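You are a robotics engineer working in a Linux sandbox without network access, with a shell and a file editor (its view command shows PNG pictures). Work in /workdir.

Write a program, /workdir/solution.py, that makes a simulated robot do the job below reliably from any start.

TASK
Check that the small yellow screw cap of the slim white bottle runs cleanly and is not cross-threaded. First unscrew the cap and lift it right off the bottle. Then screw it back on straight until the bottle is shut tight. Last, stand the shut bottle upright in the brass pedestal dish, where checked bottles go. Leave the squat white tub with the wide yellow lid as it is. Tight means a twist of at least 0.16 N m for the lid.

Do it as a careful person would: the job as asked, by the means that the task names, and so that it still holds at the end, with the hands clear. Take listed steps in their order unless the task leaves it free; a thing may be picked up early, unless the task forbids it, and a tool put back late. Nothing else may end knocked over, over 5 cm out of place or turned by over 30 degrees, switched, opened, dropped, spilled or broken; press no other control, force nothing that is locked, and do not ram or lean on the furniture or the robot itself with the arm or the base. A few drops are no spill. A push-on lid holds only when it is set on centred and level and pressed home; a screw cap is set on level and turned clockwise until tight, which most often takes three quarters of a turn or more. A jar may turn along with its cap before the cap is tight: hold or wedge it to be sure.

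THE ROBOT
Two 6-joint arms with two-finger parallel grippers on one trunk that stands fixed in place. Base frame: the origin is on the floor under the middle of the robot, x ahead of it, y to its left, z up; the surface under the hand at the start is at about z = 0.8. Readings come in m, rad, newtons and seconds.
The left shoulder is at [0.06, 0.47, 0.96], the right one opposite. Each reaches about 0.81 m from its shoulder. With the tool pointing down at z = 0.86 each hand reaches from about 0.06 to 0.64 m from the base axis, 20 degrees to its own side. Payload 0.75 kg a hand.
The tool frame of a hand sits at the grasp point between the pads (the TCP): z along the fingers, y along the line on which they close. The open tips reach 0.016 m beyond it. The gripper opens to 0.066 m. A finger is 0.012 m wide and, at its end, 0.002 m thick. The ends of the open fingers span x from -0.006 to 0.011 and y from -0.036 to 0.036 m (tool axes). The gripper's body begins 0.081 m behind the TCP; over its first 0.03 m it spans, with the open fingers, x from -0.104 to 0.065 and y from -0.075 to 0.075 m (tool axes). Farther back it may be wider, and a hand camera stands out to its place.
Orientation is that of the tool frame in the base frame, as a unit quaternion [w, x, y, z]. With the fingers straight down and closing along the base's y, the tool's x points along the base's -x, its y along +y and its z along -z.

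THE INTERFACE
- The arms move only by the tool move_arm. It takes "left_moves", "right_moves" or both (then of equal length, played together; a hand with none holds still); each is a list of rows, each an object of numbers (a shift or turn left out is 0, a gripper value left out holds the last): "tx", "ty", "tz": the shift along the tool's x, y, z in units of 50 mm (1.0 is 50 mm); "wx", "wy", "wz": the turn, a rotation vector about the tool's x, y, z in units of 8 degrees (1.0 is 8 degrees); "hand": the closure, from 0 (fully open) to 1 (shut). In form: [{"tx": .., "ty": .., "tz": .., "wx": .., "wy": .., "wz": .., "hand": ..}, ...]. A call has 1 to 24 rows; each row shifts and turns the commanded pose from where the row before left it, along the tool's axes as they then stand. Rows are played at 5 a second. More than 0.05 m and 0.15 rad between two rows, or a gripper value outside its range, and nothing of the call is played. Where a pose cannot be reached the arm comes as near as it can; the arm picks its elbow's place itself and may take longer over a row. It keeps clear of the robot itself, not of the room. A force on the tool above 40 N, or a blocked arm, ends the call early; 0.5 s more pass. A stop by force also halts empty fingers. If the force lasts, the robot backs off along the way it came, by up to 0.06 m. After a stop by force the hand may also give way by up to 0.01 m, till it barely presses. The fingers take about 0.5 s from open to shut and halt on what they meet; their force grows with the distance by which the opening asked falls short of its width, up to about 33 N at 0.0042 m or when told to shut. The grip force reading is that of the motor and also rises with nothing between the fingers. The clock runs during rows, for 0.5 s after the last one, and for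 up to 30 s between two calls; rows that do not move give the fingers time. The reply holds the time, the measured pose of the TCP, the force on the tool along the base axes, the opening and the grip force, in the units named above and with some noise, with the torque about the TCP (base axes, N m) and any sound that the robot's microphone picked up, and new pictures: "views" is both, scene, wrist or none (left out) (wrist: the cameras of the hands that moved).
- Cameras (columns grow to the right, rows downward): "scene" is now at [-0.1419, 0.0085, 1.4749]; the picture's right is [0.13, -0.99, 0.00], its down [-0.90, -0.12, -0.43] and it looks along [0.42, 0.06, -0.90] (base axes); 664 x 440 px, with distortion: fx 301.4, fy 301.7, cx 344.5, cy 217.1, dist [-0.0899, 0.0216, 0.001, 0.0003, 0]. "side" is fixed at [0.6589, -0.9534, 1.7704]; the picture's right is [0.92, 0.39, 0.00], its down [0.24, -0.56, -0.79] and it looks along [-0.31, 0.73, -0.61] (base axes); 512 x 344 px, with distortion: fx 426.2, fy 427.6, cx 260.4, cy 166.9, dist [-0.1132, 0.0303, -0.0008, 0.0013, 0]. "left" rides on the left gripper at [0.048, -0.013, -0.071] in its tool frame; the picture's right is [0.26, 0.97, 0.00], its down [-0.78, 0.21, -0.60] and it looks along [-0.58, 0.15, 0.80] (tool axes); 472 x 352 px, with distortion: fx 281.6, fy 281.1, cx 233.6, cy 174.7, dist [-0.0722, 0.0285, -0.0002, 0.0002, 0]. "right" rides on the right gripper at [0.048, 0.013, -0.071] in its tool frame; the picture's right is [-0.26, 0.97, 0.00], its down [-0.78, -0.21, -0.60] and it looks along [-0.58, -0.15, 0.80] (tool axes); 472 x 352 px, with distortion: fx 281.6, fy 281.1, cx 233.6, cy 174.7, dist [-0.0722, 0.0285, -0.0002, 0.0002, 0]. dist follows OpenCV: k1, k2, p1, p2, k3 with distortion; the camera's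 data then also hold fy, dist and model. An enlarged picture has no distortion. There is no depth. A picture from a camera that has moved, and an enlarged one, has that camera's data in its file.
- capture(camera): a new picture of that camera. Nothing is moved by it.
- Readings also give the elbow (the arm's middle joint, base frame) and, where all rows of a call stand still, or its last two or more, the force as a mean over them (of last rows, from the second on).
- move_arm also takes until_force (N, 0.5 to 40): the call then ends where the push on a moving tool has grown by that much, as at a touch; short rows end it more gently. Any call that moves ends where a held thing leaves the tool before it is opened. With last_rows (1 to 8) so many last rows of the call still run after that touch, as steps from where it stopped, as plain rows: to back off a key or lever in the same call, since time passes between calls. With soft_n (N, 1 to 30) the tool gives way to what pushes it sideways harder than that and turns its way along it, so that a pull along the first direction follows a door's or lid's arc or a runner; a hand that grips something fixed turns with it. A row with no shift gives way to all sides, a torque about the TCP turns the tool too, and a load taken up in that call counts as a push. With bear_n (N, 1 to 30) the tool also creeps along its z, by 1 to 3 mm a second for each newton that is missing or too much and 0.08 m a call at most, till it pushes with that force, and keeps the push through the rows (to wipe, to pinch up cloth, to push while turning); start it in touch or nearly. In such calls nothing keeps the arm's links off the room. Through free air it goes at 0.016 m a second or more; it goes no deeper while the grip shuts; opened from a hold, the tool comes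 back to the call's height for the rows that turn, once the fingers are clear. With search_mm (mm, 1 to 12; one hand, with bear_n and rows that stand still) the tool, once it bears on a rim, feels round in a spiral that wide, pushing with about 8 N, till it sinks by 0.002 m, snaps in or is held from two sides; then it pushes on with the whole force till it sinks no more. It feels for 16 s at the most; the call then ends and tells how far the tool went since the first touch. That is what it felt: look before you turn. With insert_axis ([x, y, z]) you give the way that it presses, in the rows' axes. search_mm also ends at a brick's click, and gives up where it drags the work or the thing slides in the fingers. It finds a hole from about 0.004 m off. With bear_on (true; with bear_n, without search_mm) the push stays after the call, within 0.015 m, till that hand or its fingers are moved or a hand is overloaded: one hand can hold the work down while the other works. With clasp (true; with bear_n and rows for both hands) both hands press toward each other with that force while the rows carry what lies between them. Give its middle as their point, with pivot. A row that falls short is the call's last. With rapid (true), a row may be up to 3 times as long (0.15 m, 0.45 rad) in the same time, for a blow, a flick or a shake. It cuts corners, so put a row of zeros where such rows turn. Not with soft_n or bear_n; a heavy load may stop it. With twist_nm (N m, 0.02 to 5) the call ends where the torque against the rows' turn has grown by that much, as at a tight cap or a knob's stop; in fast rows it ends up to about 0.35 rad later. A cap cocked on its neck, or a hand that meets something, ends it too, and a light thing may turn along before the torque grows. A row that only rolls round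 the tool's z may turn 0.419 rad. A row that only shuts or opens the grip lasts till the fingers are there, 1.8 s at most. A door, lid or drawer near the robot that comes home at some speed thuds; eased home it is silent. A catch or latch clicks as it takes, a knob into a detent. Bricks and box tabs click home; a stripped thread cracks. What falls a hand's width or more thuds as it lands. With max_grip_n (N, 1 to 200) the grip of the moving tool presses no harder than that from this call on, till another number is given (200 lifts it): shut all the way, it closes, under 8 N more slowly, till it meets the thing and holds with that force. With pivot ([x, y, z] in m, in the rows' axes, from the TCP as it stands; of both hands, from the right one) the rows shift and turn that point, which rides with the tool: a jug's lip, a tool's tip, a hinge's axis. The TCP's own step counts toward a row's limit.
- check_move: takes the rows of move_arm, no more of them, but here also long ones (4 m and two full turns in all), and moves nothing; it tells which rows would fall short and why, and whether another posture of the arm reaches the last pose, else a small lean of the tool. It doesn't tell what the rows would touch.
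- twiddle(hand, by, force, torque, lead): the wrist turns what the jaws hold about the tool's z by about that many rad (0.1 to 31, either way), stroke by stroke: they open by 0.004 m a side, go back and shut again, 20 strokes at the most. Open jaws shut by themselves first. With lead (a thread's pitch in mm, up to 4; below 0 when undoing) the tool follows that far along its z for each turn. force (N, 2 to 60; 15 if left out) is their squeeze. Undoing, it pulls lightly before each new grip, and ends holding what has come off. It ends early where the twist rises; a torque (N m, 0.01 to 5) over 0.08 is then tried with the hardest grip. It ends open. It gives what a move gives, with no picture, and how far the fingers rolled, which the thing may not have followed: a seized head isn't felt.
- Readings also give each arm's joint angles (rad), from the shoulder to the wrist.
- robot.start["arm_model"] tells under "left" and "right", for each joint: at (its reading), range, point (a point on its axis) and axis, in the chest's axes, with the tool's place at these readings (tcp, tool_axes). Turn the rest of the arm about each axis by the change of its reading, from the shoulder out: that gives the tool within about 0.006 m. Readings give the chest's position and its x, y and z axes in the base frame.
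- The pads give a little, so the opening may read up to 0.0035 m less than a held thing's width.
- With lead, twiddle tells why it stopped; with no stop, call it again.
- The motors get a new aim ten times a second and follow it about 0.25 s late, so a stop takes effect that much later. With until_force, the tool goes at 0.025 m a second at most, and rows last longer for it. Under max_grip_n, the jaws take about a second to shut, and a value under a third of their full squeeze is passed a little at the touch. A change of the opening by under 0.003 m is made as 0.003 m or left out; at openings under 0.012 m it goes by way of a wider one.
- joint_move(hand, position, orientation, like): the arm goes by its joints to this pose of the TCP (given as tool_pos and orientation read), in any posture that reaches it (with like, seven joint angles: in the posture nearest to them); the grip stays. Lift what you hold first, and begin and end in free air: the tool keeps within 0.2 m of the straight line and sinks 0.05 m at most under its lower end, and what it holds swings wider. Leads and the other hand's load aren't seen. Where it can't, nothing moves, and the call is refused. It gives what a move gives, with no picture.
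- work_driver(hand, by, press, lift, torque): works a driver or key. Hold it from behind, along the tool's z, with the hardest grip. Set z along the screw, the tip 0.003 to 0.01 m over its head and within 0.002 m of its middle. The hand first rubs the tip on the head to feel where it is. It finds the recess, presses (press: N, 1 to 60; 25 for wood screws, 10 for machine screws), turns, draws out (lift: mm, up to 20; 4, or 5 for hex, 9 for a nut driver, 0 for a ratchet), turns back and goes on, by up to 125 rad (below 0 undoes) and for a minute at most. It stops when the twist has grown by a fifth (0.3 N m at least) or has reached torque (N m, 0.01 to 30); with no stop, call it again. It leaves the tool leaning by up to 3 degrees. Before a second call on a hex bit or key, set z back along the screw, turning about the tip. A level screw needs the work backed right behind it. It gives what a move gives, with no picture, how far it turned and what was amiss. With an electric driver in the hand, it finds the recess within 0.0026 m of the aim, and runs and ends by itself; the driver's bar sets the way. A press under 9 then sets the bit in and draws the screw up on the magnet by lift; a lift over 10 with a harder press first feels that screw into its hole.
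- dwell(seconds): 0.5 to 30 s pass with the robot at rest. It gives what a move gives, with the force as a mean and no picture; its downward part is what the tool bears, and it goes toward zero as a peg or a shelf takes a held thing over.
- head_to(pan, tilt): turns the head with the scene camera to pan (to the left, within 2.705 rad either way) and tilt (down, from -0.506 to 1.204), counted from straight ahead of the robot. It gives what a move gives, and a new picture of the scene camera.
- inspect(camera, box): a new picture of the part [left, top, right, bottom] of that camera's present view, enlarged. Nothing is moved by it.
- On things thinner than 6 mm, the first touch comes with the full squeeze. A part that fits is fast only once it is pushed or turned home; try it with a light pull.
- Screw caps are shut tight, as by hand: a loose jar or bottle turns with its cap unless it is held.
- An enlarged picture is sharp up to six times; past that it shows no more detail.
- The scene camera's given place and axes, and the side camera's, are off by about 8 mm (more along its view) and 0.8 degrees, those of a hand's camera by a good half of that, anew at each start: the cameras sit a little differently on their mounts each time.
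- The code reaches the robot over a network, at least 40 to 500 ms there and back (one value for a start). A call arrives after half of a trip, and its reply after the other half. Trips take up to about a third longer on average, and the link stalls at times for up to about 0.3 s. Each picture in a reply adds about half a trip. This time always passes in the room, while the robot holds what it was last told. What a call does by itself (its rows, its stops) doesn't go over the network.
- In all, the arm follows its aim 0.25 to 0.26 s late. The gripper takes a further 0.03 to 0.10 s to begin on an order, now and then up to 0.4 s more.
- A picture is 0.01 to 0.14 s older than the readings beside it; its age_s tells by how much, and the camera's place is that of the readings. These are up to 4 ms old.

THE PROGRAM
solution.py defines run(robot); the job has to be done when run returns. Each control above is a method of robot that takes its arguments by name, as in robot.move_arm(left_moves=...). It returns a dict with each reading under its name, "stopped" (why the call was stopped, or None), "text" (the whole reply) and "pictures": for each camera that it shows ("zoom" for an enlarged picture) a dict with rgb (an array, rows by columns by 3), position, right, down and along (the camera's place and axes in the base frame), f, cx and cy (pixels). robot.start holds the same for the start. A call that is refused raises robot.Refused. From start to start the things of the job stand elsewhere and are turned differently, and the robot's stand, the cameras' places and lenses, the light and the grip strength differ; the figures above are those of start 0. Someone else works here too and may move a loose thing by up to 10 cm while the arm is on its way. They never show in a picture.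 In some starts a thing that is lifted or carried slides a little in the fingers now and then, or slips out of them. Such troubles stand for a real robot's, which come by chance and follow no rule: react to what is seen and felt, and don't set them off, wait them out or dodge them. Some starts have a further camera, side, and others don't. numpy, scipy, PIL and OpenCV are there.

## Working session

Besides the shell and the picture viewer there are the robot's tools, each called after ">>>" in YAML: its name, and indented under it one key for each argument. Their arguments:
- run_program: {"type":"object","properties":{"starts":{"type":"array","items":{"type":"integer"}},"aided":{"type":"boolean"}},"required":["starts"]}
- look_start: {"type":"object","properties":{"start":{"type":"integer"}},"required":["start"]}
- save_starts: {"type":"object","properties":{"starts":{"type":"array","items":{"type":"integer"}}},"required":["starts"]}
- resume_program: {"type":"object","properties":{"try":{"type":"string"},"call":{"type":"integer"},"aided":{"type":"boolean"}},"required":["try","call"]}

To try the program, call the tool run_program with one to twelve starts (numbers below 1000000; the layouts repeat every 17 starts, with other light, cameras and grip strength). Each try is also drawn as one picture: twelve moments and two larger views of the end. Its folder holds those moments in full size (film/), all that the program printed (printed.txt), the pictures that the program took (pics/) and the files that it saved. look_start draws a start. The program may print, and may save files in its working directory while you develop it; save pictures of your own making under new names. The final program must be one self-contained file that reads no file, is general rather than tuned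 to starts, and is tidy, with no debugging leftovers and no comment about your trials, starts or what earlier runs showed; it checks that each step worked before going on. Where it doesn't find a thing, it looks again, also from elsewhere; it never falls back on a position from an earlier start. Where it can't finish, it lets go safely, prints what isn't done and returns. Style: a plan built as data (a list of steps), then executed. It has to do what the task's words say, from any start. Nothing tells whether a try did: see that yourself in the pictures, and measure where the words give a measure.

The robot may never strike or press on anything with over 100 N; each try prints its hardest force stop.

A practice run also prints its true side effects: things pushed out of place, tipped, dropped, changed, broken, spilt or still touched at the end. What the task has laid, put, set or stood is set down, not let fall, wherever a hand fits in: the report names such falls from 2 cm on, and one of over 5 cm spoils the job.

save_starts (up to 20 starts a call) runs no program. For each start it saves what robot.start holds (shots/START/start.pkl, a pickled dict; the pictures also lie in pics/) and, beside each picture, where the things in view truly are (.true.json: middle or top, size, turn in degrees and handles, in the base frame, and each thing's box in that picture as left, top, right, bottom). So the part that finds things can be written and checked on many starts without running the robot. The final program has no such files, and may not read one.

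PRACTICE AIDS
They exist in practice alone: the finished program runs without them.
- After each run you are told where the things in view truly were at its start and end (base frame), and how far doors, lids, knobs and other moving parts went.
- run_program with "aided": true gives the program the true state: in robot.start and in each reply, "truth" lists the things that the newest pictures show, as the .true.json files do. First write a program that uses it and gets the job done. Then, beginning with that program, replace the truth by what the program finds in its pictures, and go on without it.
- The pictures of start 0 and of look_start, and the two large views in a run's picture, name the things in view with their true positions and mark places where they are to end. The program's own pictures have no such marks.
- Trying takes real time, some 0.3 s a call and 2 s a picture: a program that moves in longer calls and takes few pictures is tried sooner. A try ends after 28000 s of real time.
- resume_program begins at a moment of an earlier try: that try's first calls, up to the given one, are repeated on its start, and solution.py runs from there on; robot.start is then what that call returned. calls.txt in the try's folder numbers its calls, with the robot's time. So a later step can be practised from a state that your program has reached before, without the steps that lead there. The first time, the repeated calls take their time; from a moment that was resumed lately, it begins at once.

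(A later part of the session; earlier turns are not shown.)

View /tmp/m1.png

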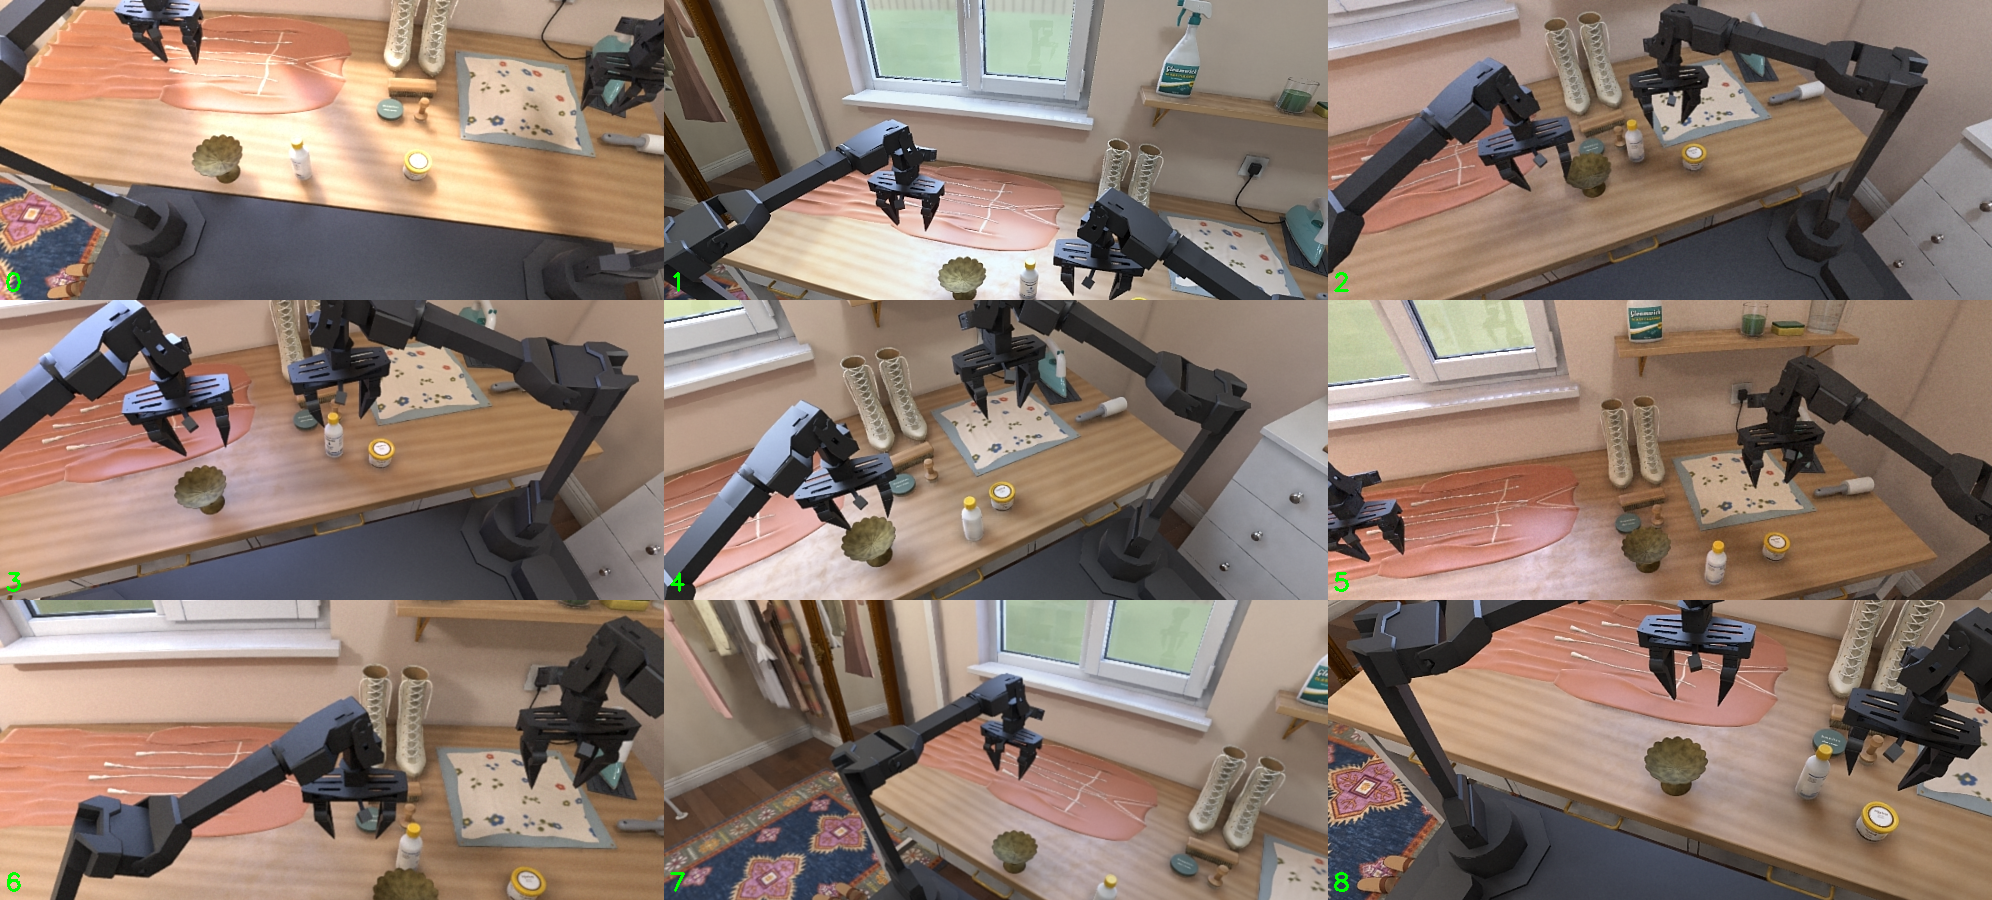

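View /tmp/m2.png

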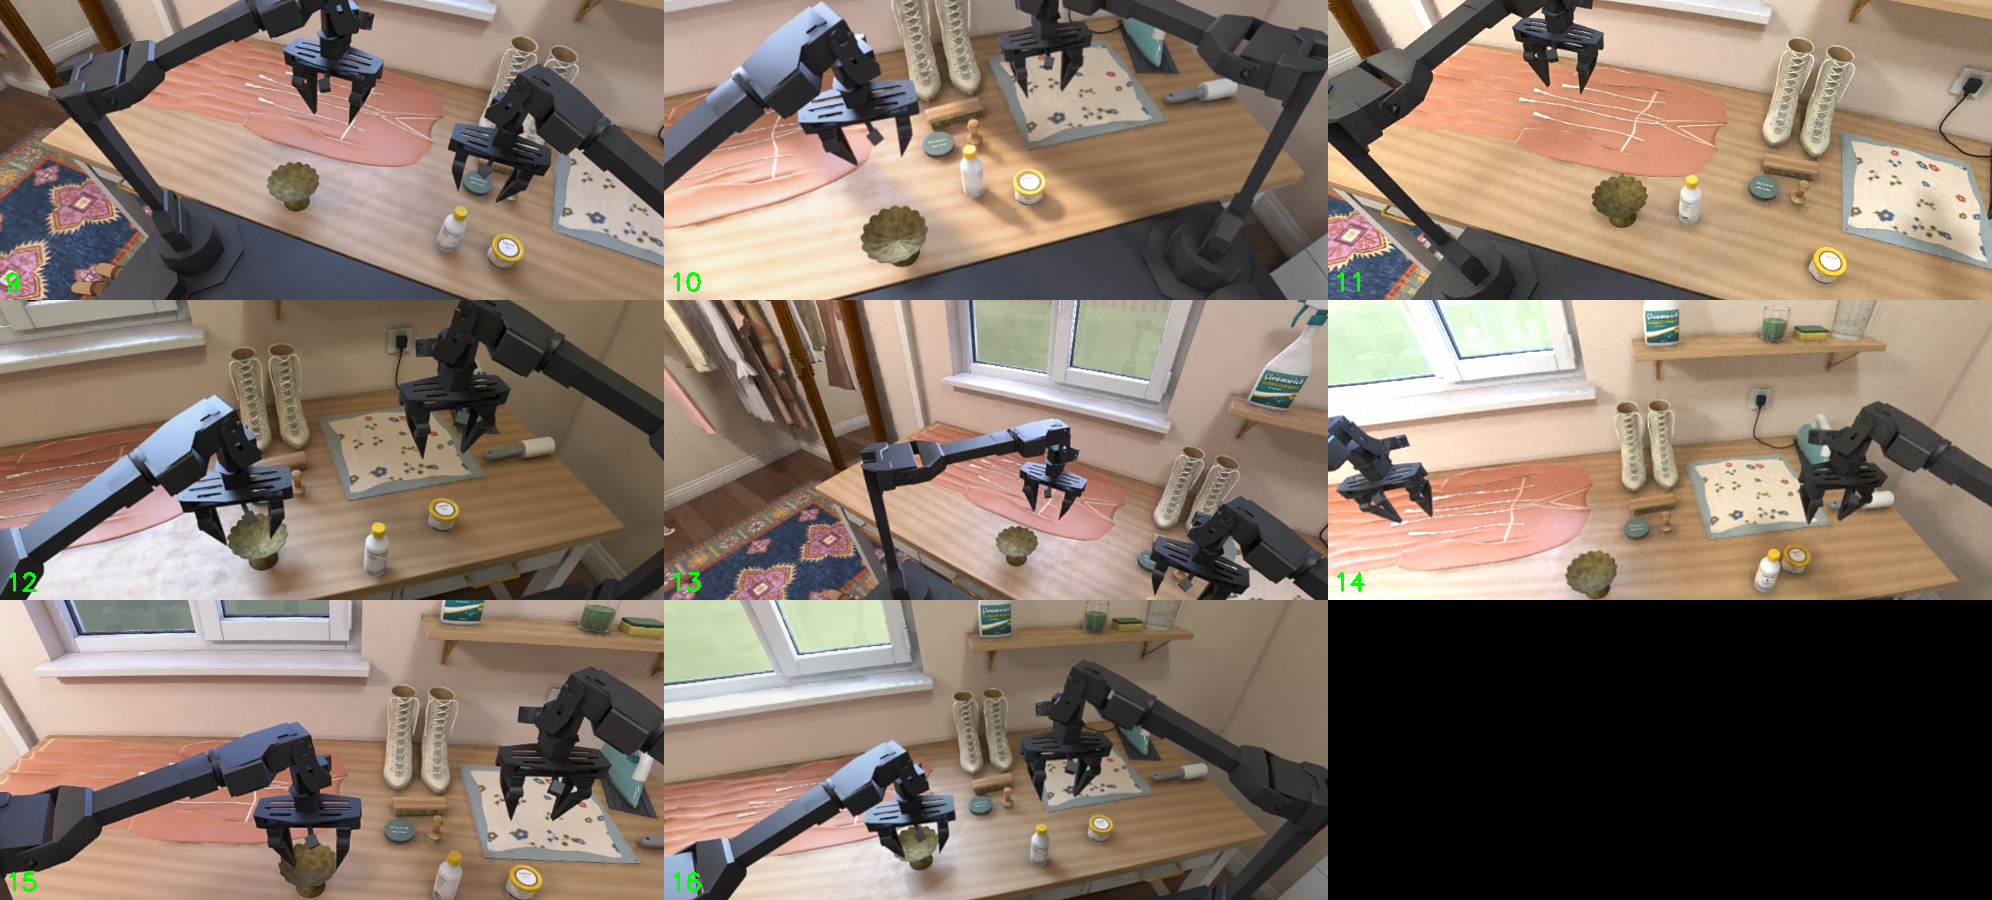

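```bash
mkdir -p /workdir/dev; cd /workdir; cat > solution.py <<'E'
import numpy as np, os, sys, pickle, time
from scipy.spatial.transform import Rotation as Ro

def rot(q): return Ro.from_quat([q[1],q[2],q[3],q[0]]).as_matrix()
def proj(p,X):
    d=np.array(X)-p['position']; z=d@p['along']; x=d@p['right']/z; y=d@p['down']/z
    r=x*x+y*y; k=p.get('dist',[0]*5); s=1+k[0]*r+k[1]*r*r
    return p['cx']+p['f']*x*s,p['cy']+p['f']*y*s
def run(robot):
    print(os.getcwd(), os.listdir('.'), os.path.exists('/workdir/dev'), sys.version)
    print([a for a in dir(robot) if not a.startswith('_')])
    r=robot.head_to(pan=0.3,tilt=0.9); print(r['text']); print(r.keys())
    p=r['pictures']['scene']
    for X,h in (((0.286,0.172,0.868),30),((0.262,0.376,0.84),40),(np.array(r['left_tool_pos'])+[0,0,0.08],90)):
        u,v=proj(p,X)
        z=robot.inspect(camera='scene',box=[int(u-h),max(0,int(v-h)),int(u+h),int(v+h)])
        print(z['text']); print({k:(v.shape if k=='rgb' else v) for k,v in z['pictures']['zoom'].items()})
    for i in range(3):
        r=robot.move_arm(left_moves=[{}]*3); print(r['time'],r['left_tool_pos'],r['left_orientation'])
    print(r['text'])
    for row in ({'tz':0.4},{'tz':-0.4},{'tx':0.4},{'tx':-0.4},{'ty':0.4},{'ty':-0.4},{'tx':0.02},{'tx':0.02},{'tx':0.02},{'tx':0.02},{'wz':1},{'wz':-1},{'wx':1},{'wx':-1},{'wy':1},{'wy':-1}):
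        r=robot.move_arm(left_moves=[row]*2); print(row,r['time'],r['left_tool_pos'],r['left_orientation'],r['left_ft_force'],r['left_moment'])
    r=robot.check_move(left_moves=[{'tx':-8}]); print(r)
    r=robot.check_move(left_moves=[{'tx':-1}]); print(r)
    for h in (0.3,0.6,1.0,0):
        r=robot.move_arm(left_moves=[{'hand':h}],views='wrist'); print(h,r['time'],r['left_gripper_width'],r['left_grasp_force'])
    r=robot.capture(camera='side'); p=r['pictures']['side']
    for s in ('left','right'):
        u,v=proj(p,np.array(r.get(s+'_tool_pos',robot.start[s+'_tool_pos']))+[0,0,0.09]); h=60
        robot.inspect(camera='side',box=[int(u-h),max(0,int(v-h)),int(u+h),int(v+h)])
    print(r.keys())
E
```

```text
(no output)
```

>>> run_program:
  starts: [0]
  aided: true

```text
start 0: the program ran to its end; ended at 28 s after 32 calls; force stops 0; side effects: none; picture: runs/002_start0/film.png
truly, at the start (base frame, m): micellar water bottle middle [0.286, 0.172, 0.866], turned 171.0 degrees; pedestal dish top [0.262, 0.376, 0.856], turned 107.0 degrees; pedestal dish middle [0.262, 0.376, 0.838], turned 107.0 degrees; lid middle [0.286, 0.172, 0.927], turned 171.0 degrees; neck scarf middle [0.661, -0.451, 0.805], its own corners [[0.482, -0.262, 0.809], [0.478, -0.609, 0.805], [0.82, -0.625, 0.812], [0.825, -0.279, 0.805]], 100% lying open; fourth bench drawer middle [0.408, -0.568, 0.673], slid to 0.0 (shut 0.0, open 0.34); right yoke tassel cord middle [0.624, 0.511, 0.805]; lid middle [0.33, -0.12, 0.848], turned -90.0 degrees; polish dauber middle [0.52, -0.13, 0.837], turned -90.0 degrees; body butter jar middle [0.33, -0.12, 0.825], turned -90.0 degrees; lint roller middle [0.52, -0.78, 0.826], turned -90.0 degrees; right neck tassel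 cord middle [0.696, 0.535, 0.805]
truly, at the end (base frame, m): micellar water bottle middle [0.286, 0.172, 0.866], turned 171.0 degrees; pedestal dish top [0.262, 0.376, 0.856], turned 107.0 degrees; pedestal dish middle [0.262, 0.376, 0.838], turned 107.0 degrees; lid middle [0.286, 0.172, 0.927], turned 171.0 degrees; neck scarf middle [0.661, -0.451, 0.805], its own corners [[0.482, -0.262, 0.809], [0.478, -0.609, 0.805], [0.82, -0.625, 0.812], [0.825, -0.279, 0.805]], 100% lying open; fourth bench drawer middle [0.408, -0.568, 0.673], slid to 0.0 (shut 0.0, open 0.34); right yoke tassel cord middle [0.624, 0.511, 0.805]; lid middle [0.33, -0.12, 0.848], turned -90.0 degrees; polish dauber middle [0.52, -0.13, 0.837], turned -90.0 degrees; body butter jar middle [0.33, -0.12, 0.825], turned -90.0 degrees; lint roller middle [0.52, -0.78, 0.826], turned -90.0 degrees; right neck tassel cord middle [0.696, 0.535, 0.805]
truly, parts that move: fourth bench drawer slides from 0 (shut) to 340 (open) mm: 0 at the start, 0 to 0 on the way, 0 at the end
op_z': [0.8, 0.851], 'handles': [[0.52, -0.724, 0.826]]}, {'name': 'right neck tassel cord', 'centre': [0.696, 0.535, 0.805], 'corners': [[0.706, 0.279, 0.804], [0.687, 0.791, 0.805], [0.687, 0.791, 0.805], [0.706, 0.279, 0.804]], 'top_z': 0.806}], 'pictures': {}}
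{'stopped': None, 'text': 'every row is in reach', 'every row is in reach': '', 'truth': [{'name': 'micellar water bottle', 'centre': [0.286, 0.172, 0.866], 'size': [0.048, 0.048, 0.133], 'yaw': 171.0, 'tilt': 0, 'foot_top_z': [0.8, 0.933]}, {'name': 'pedestal dish', 'top': [0.262, 0.376, 0.856], 'size': [0.06, 0.06], 'yaw': 107.0}, {'name': 'pedestal dish', 'centre': [0.262, 0.376, 0.838], 'size': [0.12, 0.12, 0.077], 'yaw': 107.0, 'tilt': 0, 'foot_top_z': [0.8, 0.877]}, {'name': 'lid', 'centre': [0.286, 0.172, 0.927], 'size': [0.028, 0.028, 0.018], 'yaw': 171.0, 'tilt': 0, 'foot_top_z': [0.918, 0.936]}, {'name': 'neck scarf', 'centre': [0.661, -0.451, 0.805], 'corners': [[0.825, -0.279, 0.805], [0.482, -0.262, 0.809], [0.478, -0.609, 0.805], [0.82, -0.625, 0.812]], 'top_z': 0.812, 'own_corners': [[0.482, -0.262, 0.809], [0.478, -0.609, 0.805], [0.82, -0.625, 0.812], [0.825, -0.279, 0.805]], 'lies_open': 1.0}, {'name': 'fourth bench drawer', 'centre': [0.408, -0.568, 0.673], 'handles': [[0.2, -0.567, 0.69]], 'moves': 'slides', 'axis': [-1.0, 0.0, 0.0], 'now': 0.0, 'shut_open': [0.0, 0.34]}, {'name': 'right yoke tassel cord', 'centre': [0.624, 0.511, 0.805], 'corners': [[0.632, 0.702, 0.805], [0.632, 0.702, 0.805], [0.615, 0.32, 0.804], [0.615, 0.32, 0.804]], 'top_z': 0.806}, {'name': 'lid', 'centre': [0.33, -0.12, 0.848], 'size': [0.072, 0.072, 0.01], 'yaw': -90.0, 'tilt': 0, 'foot_top_z': [0.843, 0.853]}, {'name': 'polish dauber', 'centre': [0.52, -0.13, 0.837], 'size': [0.04, 0.04, 0.074], 'yaw': -90.0, 'tilt': 0, 'foot_top_z': [0.8, 0.874]}, {'name': 'body butter jar', 'centre': [0.33, -0.12, 0.825], 'size': [0.064, 0.064, 0.049], 'yaw': -90.0, 'tilt': 0, 'foot_top_z': [0.8, 0.849]}, {'name': 'lint roller', 'centre': [0.52, -0.78, 0.826], 'size': [0.217, 0.051, 0.051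], 'yaw': -90.0, 'tilt': 0, 'foot_top_z': [0.8, 0.851], 'handles': [[0.52, -0.724, 0.826]]}, {'name': 'right neck tassel cord', 'centre': [0.696, 0.535, 0.805], 'corners': [[0.706, 0.279, 0.804], [0.687, 0.791, 0.805], [0.687, 0.791, 0.805], [0.706, 0.279, 0.804]], 'top_z': 0.806}], 'pictures': {}}
0.3 23.7 0.046 0.0
0.6 24.8 0.026 0.1
1.0 25.9 0.0 25.9
0 27.2 0.066 0.0
dict_keys(['stopped', 'text', 'taken', 'truth', 'pictures'])
```

```bash
cd /workdir; ls runs/002_start0 runs/002_start0/pics; cut -c1-420 runs/002_start0/printed.txt; cat runs/002_start0/calls.txt | head -8
```

```text
runs/002_start0:
calls.txt
film
film.png
pics
printed.txt
solution.py

runs/002_start0/pics:
000_left.json
000_left.png
000_right.json
000_right.png
000_scene.json
000_scene.png
000_side.json
000_side.png
001_scene.json
001_scene.png
002_zoom.json
002_zoom.png
003_zoom.json
003_zoom.png
004_zoom.json
004_zoom.png
030_left.json
030_left.png
031_left.json
031_left.png
032_left.json
032_left.png
033_left.json
033_left.png
034_side.json
034_side.png
035_zoom.json
035_zoom.png
037_zoom.json
037_zoom.png
/workdir/runs/002_start0 ['.link', 'solution.py', 'printed.txt', 'pics'] True 3.13.15 (main, Aug  5 2026, 12:25:43) [GCC 15.3.0]
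['Refused', 'start']
time: 1.2
left_tool_pos: [0.3633, 0.4155, 1.0819]
left_orientation: [-0.004, 0.001, 1.0, 0.0]
left_ft_force: [2.4, -1.7, 2.7]
left_moment: [0.09, 0.27, 0.01]
left_gripper_width: 0.066
left_grasp_force: 0.1
left_joint angles: [0.176, -0.162, 0.0, 1.681, 0.002, 1.634, 0.175]
left_elbow: [0.0699, 0.4679, 1.266]
right_tool_pos: [0.3957, -0.4693, 1.0369]
right_orientation: [-0.003, -0.001, 1.0, 0.001]
right_ft_force: [0.8, 0.5, 0.1]
right_moment: [-0.09, 0.17, -0.01]
right_gripper_width: 0.066
right_grasp_force: 0.0
right_joint angles: [0.002, -0.07, 0.0, 1.73, 0.002, 1.489, -0.002]
right_elbow: [0.0992, -0.47, 1.2631]
chest position: [-0.0, -0.0001, 0.9599]
chest axes: [[1.0, 0.0, 0.0], [0.0, 1.0, 0.0], [0.0, 0.0, 1.0]]
head pan, tilt: [0.298, 0.902]
dict_keys(['stopped', 'text', 'time', 'left_tool_pos', 'left_orientation', 'left_ft_force', 'left_moment', 'left_gripper_width', 'left_grasp_force', 'left_joint angles', 'left_elbow', 'right_tool_pos', 'right_orientation', 'right_ft_force', 'right_moment', 'right_gripper_width', 'right_grasp_force', 'right_joint angles', 'right_elbow', 'chest position', 'chest axes', 'head pan, tilt', 'truth', 'pictures'])
7.32 times; it has an f, cx and cy of its own
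{'position': array([-0.1288,  0.0241,  1.4916]), 'right': array([ 0.2949, -0.9555,  0.    ]), 'down': array([-0.7498, -0.2314, -0.6199]), 'along': array([ 0.5923,  0.1828, -0.7847]), 'f': 2205.7, 'cx': 394.5, 'cy': 103.5, 'age_s': 0.026, 'rgb': (441, 664, 3)}
5.42 times; it has an f, cx and cy of its own
{'position': array([-0.1288,  0.0241,  1.4916]), 'right': array([ 0.2949, -0.9555,  0.    ]), 'down': array([-0.7498, -0.2314, -0.6199]), 'along': array([ 0.5923,  0.1828, -0.7847]), 'f': 1634.4, 'cx': 785.1, 'cy': 165.8, 'age_s': 0.05, 'rgb': (441, 664, 3)}
2.24 times; it has an f, cx and cy of its own
{'position': array([-0.1288,  0.0241,  1.4916]), 'right': array([ 0.2949, -0.9555,  0.    ]), 'down': array([-0.7498, -0.2314, -0.6199]), 'along': array([ 0.5923,  0.1828, -0.7847]), 'f': 674.2, 'cx': 592.5, 'cy': 510.1, 'age_s': 0.05, 'rgb': (441, 664, 3)}
3.1 [0.3633, 0.4156, 1.0818] [-0.004, 0.001, 1.0, 0.0]
4.4 [0.3633, 0.4156, 1.0818] [-0.004, 0.001, 1.0, 0.0]
5.6 [0.3633, 0.4156, 1.0817] [-0.004, 0.001, 1.0, 0.0]
time: 5.6
left_tool_pos: [0.3633, 0.4156, 1.0817]
left_orientation: [-0.004, 0.001, 1.0, 0.0]
left_ft_force: [1.7, -1.2, 1.7]
left_mean force: [2.09, -1.01, 1.31]
left_moment: [0.1, 0.17, 0.04]
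left_gripper_width: 0.066
left_grasp_force: 0.1
left_joint angles: [0.176, -0.162, 0.0, 1.681, 0.002, 1.632, 0.175]
left_elbow: [0.0699, 0.4679, 1.266]
right_tool_pos: [0.3958, -0.4693, 1.0369]
right_orientation: [-0.003, -0.001, 1.0, 0.001]
right_ft_force: [-0.5, 1.0, -0.2]
right_mean force: [-0.04, 0.12, 0.51]
right_moment: [-0.09, 0.15, -0.02]
right_gripper_width: 0.066
right_grasp_force: 0.1
right_joint angles: [0.002, -0.07, 0.0, 1.73, 0.002, 1.489, -0.002]
right_elbow: [0.0992, -0.47, 1.2631]
left joints allow a turn about the tool's z of: [3.142, -2.793]
chest position: [-0.0, -0.0001, 0.9599]
chest axes: [[1.0, 0.0, 0.0], [0.0, 1.0, 0.0], [0.0, 0.0, 1.0]]
head pan, tilt: [0.3, 0.902]
{'tz': 0.4} 6.7 [0.3641, 0.4151, 1.0443] [-0.002, 0.001, 1.0, -0.001] [3.8, -1.1, 5.0] [0.01, 0.29, -0.04]
{'tz': -0.4} 7.8 [0.3627, 0.4157, 1.0804] [-0.006, 0.001, 1.0, 0.001] [-7.8, 2.1, -7.8] [-0.15, -0.22, -0.05]
{'tx': 0.4} 8.8 [0.3271, 0.4145, 1.0801] [-0.008, 0.001, 1.0, 0.002] [12.2, -1.5, 3.9] [-0.13, -0.31, -0.02]
{'tx': -0.4} 9.8 [0.3586, 0.4146, 1.0827] [-0.005, 0.001, 1.0, 0.001] [-10.6, 1.2, -6.5] [0.0, 0.29, 0.04]
{'ty': 0.4} 10.9 [0.3645, 0.4534, 1.0821] [-0.006, 0.001, 1.0, 0.001] [6.9, -1.2, 5.7] [0.01, 0.32, 0.03]
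{'ty': -0.4} 11.9 [0.3608, 0.4172, 1.0829] [-0.004, 0.001, 1.0, 0.001] [-11.0, 2.7, -7.3] [-0.03, -0.05, -0.03]
{'tx': 0.02} 12.9 [0.3609, 0.416, 1.0827] [-0.005, 0.002, 1.0, 0.001] [-0.2, 0.1, 3.2] [0.03, 0.31, 0.0]
{'tx': 0.02} 14.0 [0.3607, 0.4159, 1.0824] [-0.005, 0.002, 1.0, 0.001] [5.9, 0.5, 6.1] [0.0, 0.26, -0.03]
{'tx': 0.02} 15.0 [0.3595, 0.4156, 1.0809] [-0.007, 0.001, 1.0, 0.002] [9.4, -0.4, 5.0] [-0.03, 0.11, 0.0]
{'tx': 0.02} 16.1 [0.3583, 0.4155, 1.079] [-0.01, 0.001, 1.0, 0.003] [11.6, -1.2, 6.4] [-0.03, 0.35, -0.05]
{'wz': 1} 17.1 [0.3585, 0.4154, 1.0779] [-0.009, 0.135, 0.991, 0.002] [10.3, -0.4, 2.9] [-0.1, -0.03, 0.03]
{'wz': -1} 18.1 [0.358, 0.415, 1.0776] [-0.01, 0.005, 1.0, 0.002] [11.0, -1.9, 2.9] [-0.01, 0.03, -0.02]
{'wx': 1} 19.2 [0.358, 0.4165, 1.0774] [-0.014, 0.0, 0.991, -0.134] [13.8, 0.4, 6.8] [0.07, 0.3, -0.05]
{'wx': -1} 20.2 [0.3543, 0.4158, 1.0788] [-0.009, -0.001, 1.0, -0.003] [-5.7, 1.1, -7.8] [-0.1, -0.28, -0.03]
{'wy': 1} 21.3 [0.3538, 0.4158, 1.0828] [-0.138, 0.0, 0.99, 0.003] [-13.1, 1.3, -8.0] [0.05, -0.29, 0.04]
{'wy': -1} 22.4 [0.3584, 0.4158, 1.0782] [-0.014, 0.003, 1.0, 0.002] [12.8, -1.8, 6.6] [-0.06, 0.2, -0.02]
{'stopped': None, 'text': 'left hand would fall short: row 1 (row 1: the arm is stretched; short by 0.186 m and 0.0 rad; no clear posture reaches the last pose from here)', 'left hand would fall short': 'row 1 (row 1: the arm is stretched; short by 0.186 m and 0.0 rad; no clear posture reaches the last pose from here)', 'truth': [{'name': 'micellar water bottle', 'centre': [0.286, 0.172, 0.866], 'size': [0.048, 0.048
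{'stopped': None, 'text': 'every row is in reach', 'every row is in reach': '', 'truth': [{'name': 'micellar water bottle', 'centre': [0.286, 0.172, 0.866], 'size': [0.048, 0.048, 0.133], 'yaw': 171.0, 'tilt': 0, 'foot_top_z': [0.8, 0.933]}, {'name': 'pedestal dish', 'top': [0.262, 0.376, 0.856], 'size': [0.06, 0.06], 'yaw': 107.0}, {'name': 'pedestal dish', 'centre': [0.262, 0.376, 0.838], 'size': [0.12, 0.12, 0.077
0.3 23.7 0.046 0.0
0.6 24.8 0.026 0.1
1.0 25.9 0.0 25.9
0 27.2 0.066 0.0
dict_keys(['stopped', 'text', 'taken', 'truth', 'pictures'])
1 1.2 s head_to
2 1.4 s inspect
3 1.6 s inspect
4 1.8 s inspect
5 3.1 s move_arm
6 4.4 s move_arm
7 5.6 s move_arm
8 6.7 s move_arm
```

View /workdir/runs/002_start0/pics/002_zoom.png

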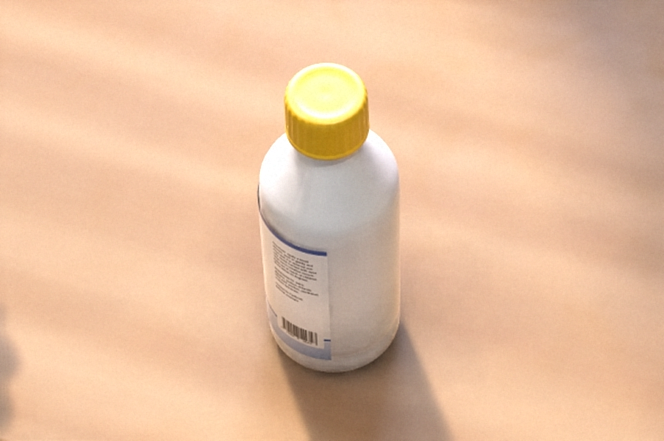

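View /workdir/runs/002_start0/pics/003_zoom.png

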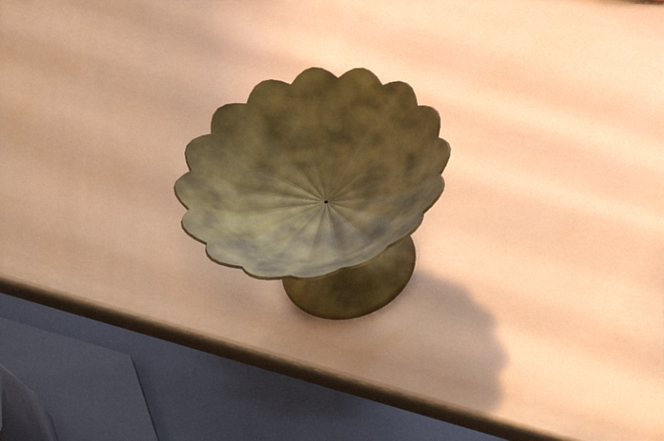

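```bash
cd /workdir/runs/002_start0/pics; cat > /workdir/dev/m.py <<'E'
import sys,cv2,numpy as np
# m.py out cols height files...
out,cols,h=sys.argv[1],int(sys.argv[2]),int(sys.argv[3])
ims=[]
for f in sys.argv[4:]:
    im=cv2.imread(f)
    im=cv2.resize(im,(int(im.shape[1]*h/im.shape[0]),h),interpolation=cv2.INTER_AREA if h<im.shape[0] else cv2.INTER_CUBIC)
    cv2.putText(im,'/'.join(f.split('/')[-3:]).replace('pics/','').replace('.png',''),(3,14),0,0.45,(0,255,0),1)
    ims.append(im)
w=max(i.shape[1] for i in ims)
ims=[np.pad(i,((0,0),(0,w-i.shape[1]),(0,0))) for i in ims]
while len(ims)%cols: ims.append(np.zeros_like(ims[0]))
cv2.imwrite(out,np.vstack([np.hstack(ims[i:i+cols]) for i in range(0,len(ims),cols)]))
E
python3 /workdir/dev/m.py /tmp/a.png 3 400 004_zoom.png 035_zoom.png 037_zoom.png 030_left.png 031_left.png 032_left.png
```

```text
(no output)
```

View /tmp/a.png

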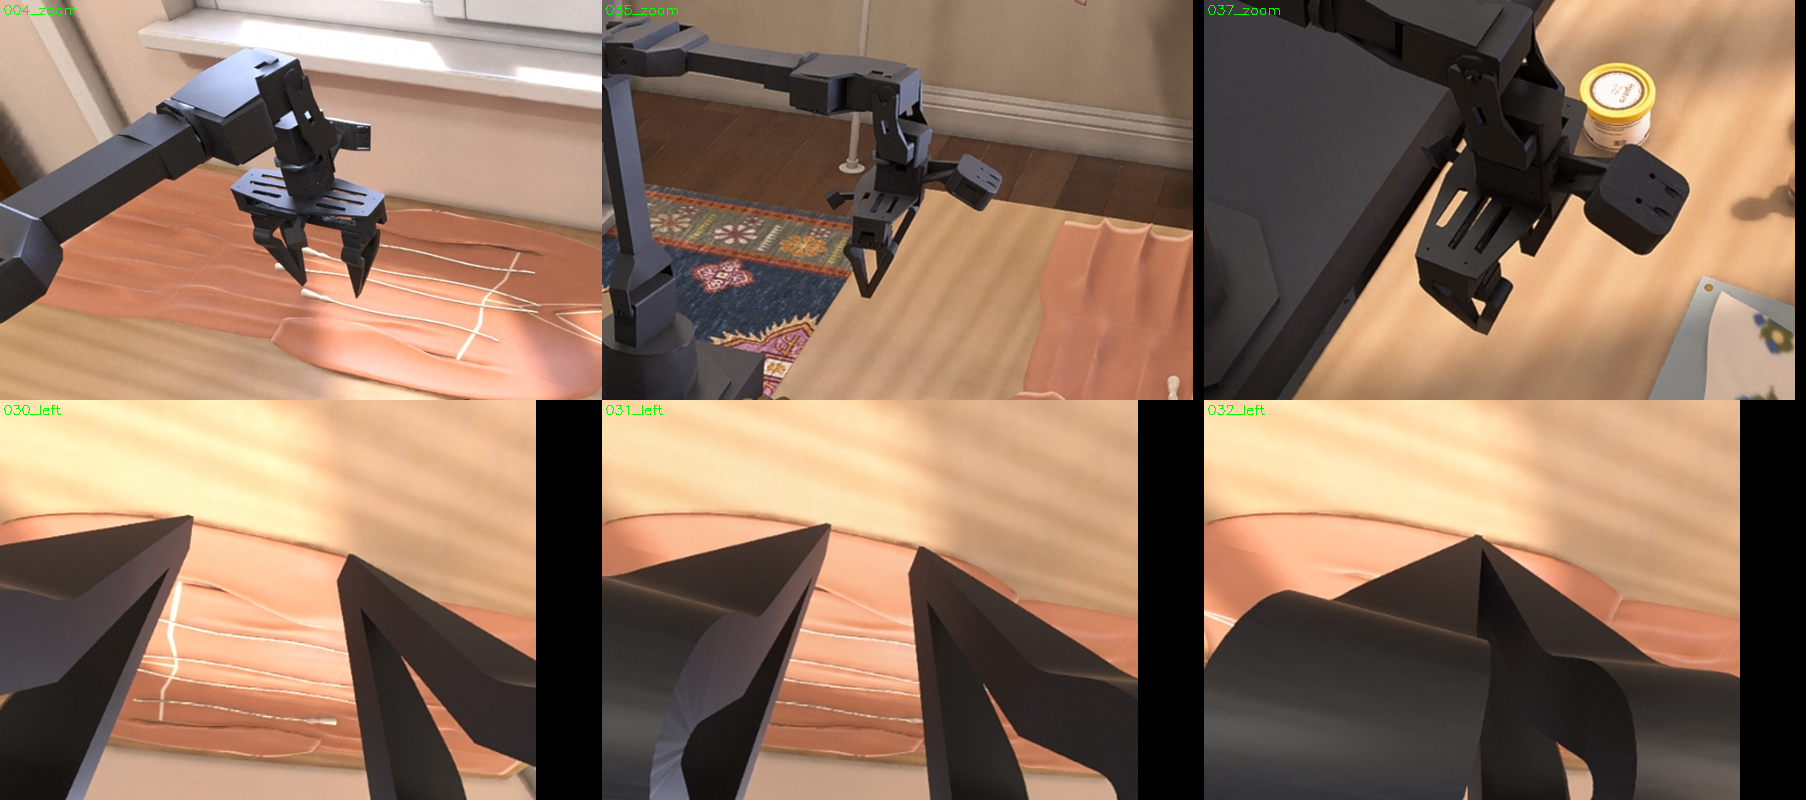

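```bash
cd /workdir; cat > dev/lib0.py <<'E'
import numpy as np, pickle, json, cv2, glob, os
from scipy.spatial.transform import Rotation as Ro
np.set_printoptions(precision=4,suppress=True,linewidth=170)
SIGN={'left':-1,'right':1}
def rv(v): return Ro.from_rotvec(v).as_matrix()
def lg(R): return Ro.from_matrix(R).as_rotvec()
def rq(q): return Ro.from_quat([q[1],q[2],q[3],q[0]]).as_matrix()
def qr(R):
    q=Ro.from_matrix(R).as_quat(); return [float(q[3]),float(q[0]),float(q[1]),float(q[2])]
def Rz(a): c,s=np.cos(a),np.sin(a); return np.array([[c,-s,0],[s,c,0],[0,0,1]])
def Ry(a): c,s=np.cos(a),np.sin(a); return np.array([[c,0,s],[0,1,0],[-s,0,c]])
def T(R,p):
    M=np.eye(4); M[:3,:3]=R; M[:3,3]=p; return M
inv=np.linalg.inv
L1=np.hypot(.3,.06); A0=np.arctan2(.06,.3); L2=.3; L3=.1997
def shoulder(s): return np.array([.06,-.47*SIGN[s],.96])
def fk(s,q):
    g=SIGN[s]; B=Rz(g*q[0])
    e=shoulder(s)+B@Ry(q[1]+A0)[:,2]*L1
    F=B@Ry(q[1]+q[2]); w=e+F[:,2]*L2
    R=F@Rz(g*q[3])@Ry(q[4])@Rz(g*q[5])
    return T(R,w+R[:,2]*L3)
def ik(s,M,like=None):
    g=SIGN[s]; w=M[:3,3]-M[:3,2]*L3-shoulder(s); d=np.linalg.norm(w)
    if d>L1+L2: return None
    az=np.arctan2(w[1],w[0]); a=np.arctan2(np.hypot(w[0],w[1]),w[2])
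    q1=a-np.arccos((L1*L1+d*d-L2*L2)/(2*L1*d))-A0
    q2=np.pi-np.arccos((L1*L1+L2*L2-d*d)/(2*L1*L2))+A0
    W=(Rz(az)@Ry(q1+q2)).T@M[:3,:3]
    out=[]
    for f in (1,-1):
        out.append(np.array([g*az,q1,q2,g*np.arctan2(f*W[1,2],f*W[0,2]),f*np.arccos(np.clip(W[2,2],-1,1)),g*np.arctan2(f*W[2,1],-f*W[2,0])]))
    like=np.zeros(6) if like is None else like
    return min(out,key=lambda q:np.abs(q-like)[3:].sum())
def tool(yaw,pitch):
    "fingers point along yaw, pitch below horizontal"
    return Rz(yaw)@Ry(np.pi/2+pitch)
def meas(r,s): return T(rq(r[s+'_orientation']),r[s+'_tool_pos'])
def joints(r,s): return np.delete(np.array(r[s+'_joint angles']),2)
def proj(p,X):
    d=np.array(X)-p['position']; z=d@p['along']; x=d@p['right']/z; y=d@p['down']/z
    r=x*x+y*y; k=p.get('dist',[0]*5); s=1+k[0]*r+k[1]*r*r
    return np.stack([p['cx']+p['f']*x*s,p['cy']+p.get('fy',p['f'])*y*s],-1)
class Rob:
    def __init__(s,robot):
        s.robot=robot; s.r=robot.start; s.cmd={h:meas(s.r,h) for h in SIGN}; s.log=[]; s.pics=dict(s.r['pictures'])
    def note(s,r,tag):
        if 'time' in r: s.r=r
        s.pics.update(r['pictures'])
        s.log.append(dict(tag=tag,r=dict(s.r,pictures=None),cmd={h:c.copy() for h,c in s.cmd.items()},pics=r['pictures'],truth=r.get('truth'),text=r['text']))
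        return r
    def save(s): pickle.dump(s.log,open('log.pkl','wb'))
    def jump(s,h,M,tag='jump'):
        q=ik(h,M); like=[float(a) for a in np.insert(q,2,0)]
        r=s.robot.joint_move(hand=h,position=[float(a) for a in M[:3,3]],orientation=qr(M[:3,:3]),like=like)
        s.cmd[h]=M.copy(); return s.note(r,tag)
    def rows(s,h,M,step=.03,ang=.12,n=None):
        A=s.cmd[h]; w=lg(A[:3,:3].T@M[:3,:3]); d=M[:3,3]-A[:3,3]
        n=n or max(1,int(np.ceil(max(np.linalg.norm(d)/step,np.linalg.norm(w)/ang))))
        out=[]
        for i in range(n):
            t=(A[:3,:3]@rv(w*i/n)).T@d/n/.05; a=w/n/np.radians(8)
            out.append(dict(zip(('tx','ty','tz','wx','wy','wz'),map(float,[*t,*a]))))
        return out
    def go(s,h,M,tag='go',step=.03,ang=.12,n=None,rest=0,**kw):
        rows=s.rows(h,M,step,ang,n)+[{}]*rest
        for i in range(0,len(rows),24):
            r=s.robot.move_arm(**{h+'_moves':rows[i:i+24]},**kw)
            if r['stopped']: print('STOP',tag,r['stopped']); break
        s.cmd[h]=M.copy(); return s.note(r,tag)
    def grip(s,h,w,tag='grip',**kw):
        return s.note(s.robot.move_arm(**{h+'_moves':[{'hand':float(1-w/.066)}]},**kw),tag)
    def cap(s,c,tag='cap'): return s.note(s.robot.capture(camera=c),tag)['pictures'][c]
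    def zoom(s,c,box,tag='zoom'): return s.note(s.robot.inspect(camera=c,box=[int(round(b)) for b in box]),tag)['pictures']['zoom']
    def head(s,pan,tilt,tag='head'): return s.note(s.robot.head_to(pan=pan,tilt=tilt),tag)['pictures']['scene']
    def show(s,h,tag=''):
        r=s.r; M=meas(r,h); C=s.cmd[h]
        print(tag,h,'t',r['time'],'p',M[:3,3],'dp',np.round((M[:3,3]-C[:3,3])*1e3,1),'dq',np.round((ik(h,M,joints(r,h))-ik(h,C,joints(r,h)))*1e3,1),'F',r[h+'_ft_force'],'M',r[h+'_moment'],'w',r[h+'_gripper_width'],r[h+'_grasp_force'])
def truth(r,name,small=None):
    for t in r['truth']:
        if name in t['name'] and 'centre' in t and (name!='lid' or t['size'][0]<.04): return t
E
cat > solution.py <<'E'
import sys; sys.path.insert(0,'/workdir/dev')
from lib0 import *
def run(robot):
    R=Rob(robot); b=np.array(truth(robot.start,'bottle')['centre'])
    for h in SIGN: print(h,fk(h,joints(R.r,h))-meas(R.r,h), ik(h,meas(R.r,h)),joints(R.r,h))
    try:
        c='left' if b[1]>0 else 'right'; o='right' if c=='left' else 'left'
        R.jump(o,T(tool(0,np.pi/2),[.33,-.47*SIGN[o],1.08])); print(R.r['text']); R.show(o)
        az=np.arctan2(*(b-shoulder(c))[1::-1])
        R.jump(c,T(tool(az,np.pi/2),[b[0],b[1],1.03])); R.show(c)
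        for w in (.05,.035,.02,.066): R.grip(c,w,views='wrist',tag='fingers')
        for z in (1.0,.97):
          for a in (0,1.2,2.4,0,-1.2,-2.4):
            M=T(tool(az+a,np.pi/2),[b[0],b[1],z])
            R.go(c,M,views='wrist',tag='top',ang=.14); R.show(c,f'{z} {a}')
            u,v=proj(R.pics[c],[b[0],b[1],.9])
            R.zoom(c,[u-100,max(0,v-90),u+100,max(0,v-90)+150],tag='topzoom')
          R.go(c,T(tool(az,np.pi/2),[b[0],b[1],z]),ang=.14)
        rng=np.random.default_rng(0); M0=T(tool(az,np.pi/2),[b[0],b[1],1.0])
        for i in range(24):
            M=M0.copy(); M[:3,3]+=rng.uniform(-.012,.012,3); M[:3,:3]=rv(rng.uniform(-.05,.05,3))@M[:3,:3]
            R.go(c,M,tag='rand',views='wrist' if i<12 else 'none',n=2); R.show(c,'rand')
    finally: R.save()
E
```

```text
(no output)
```

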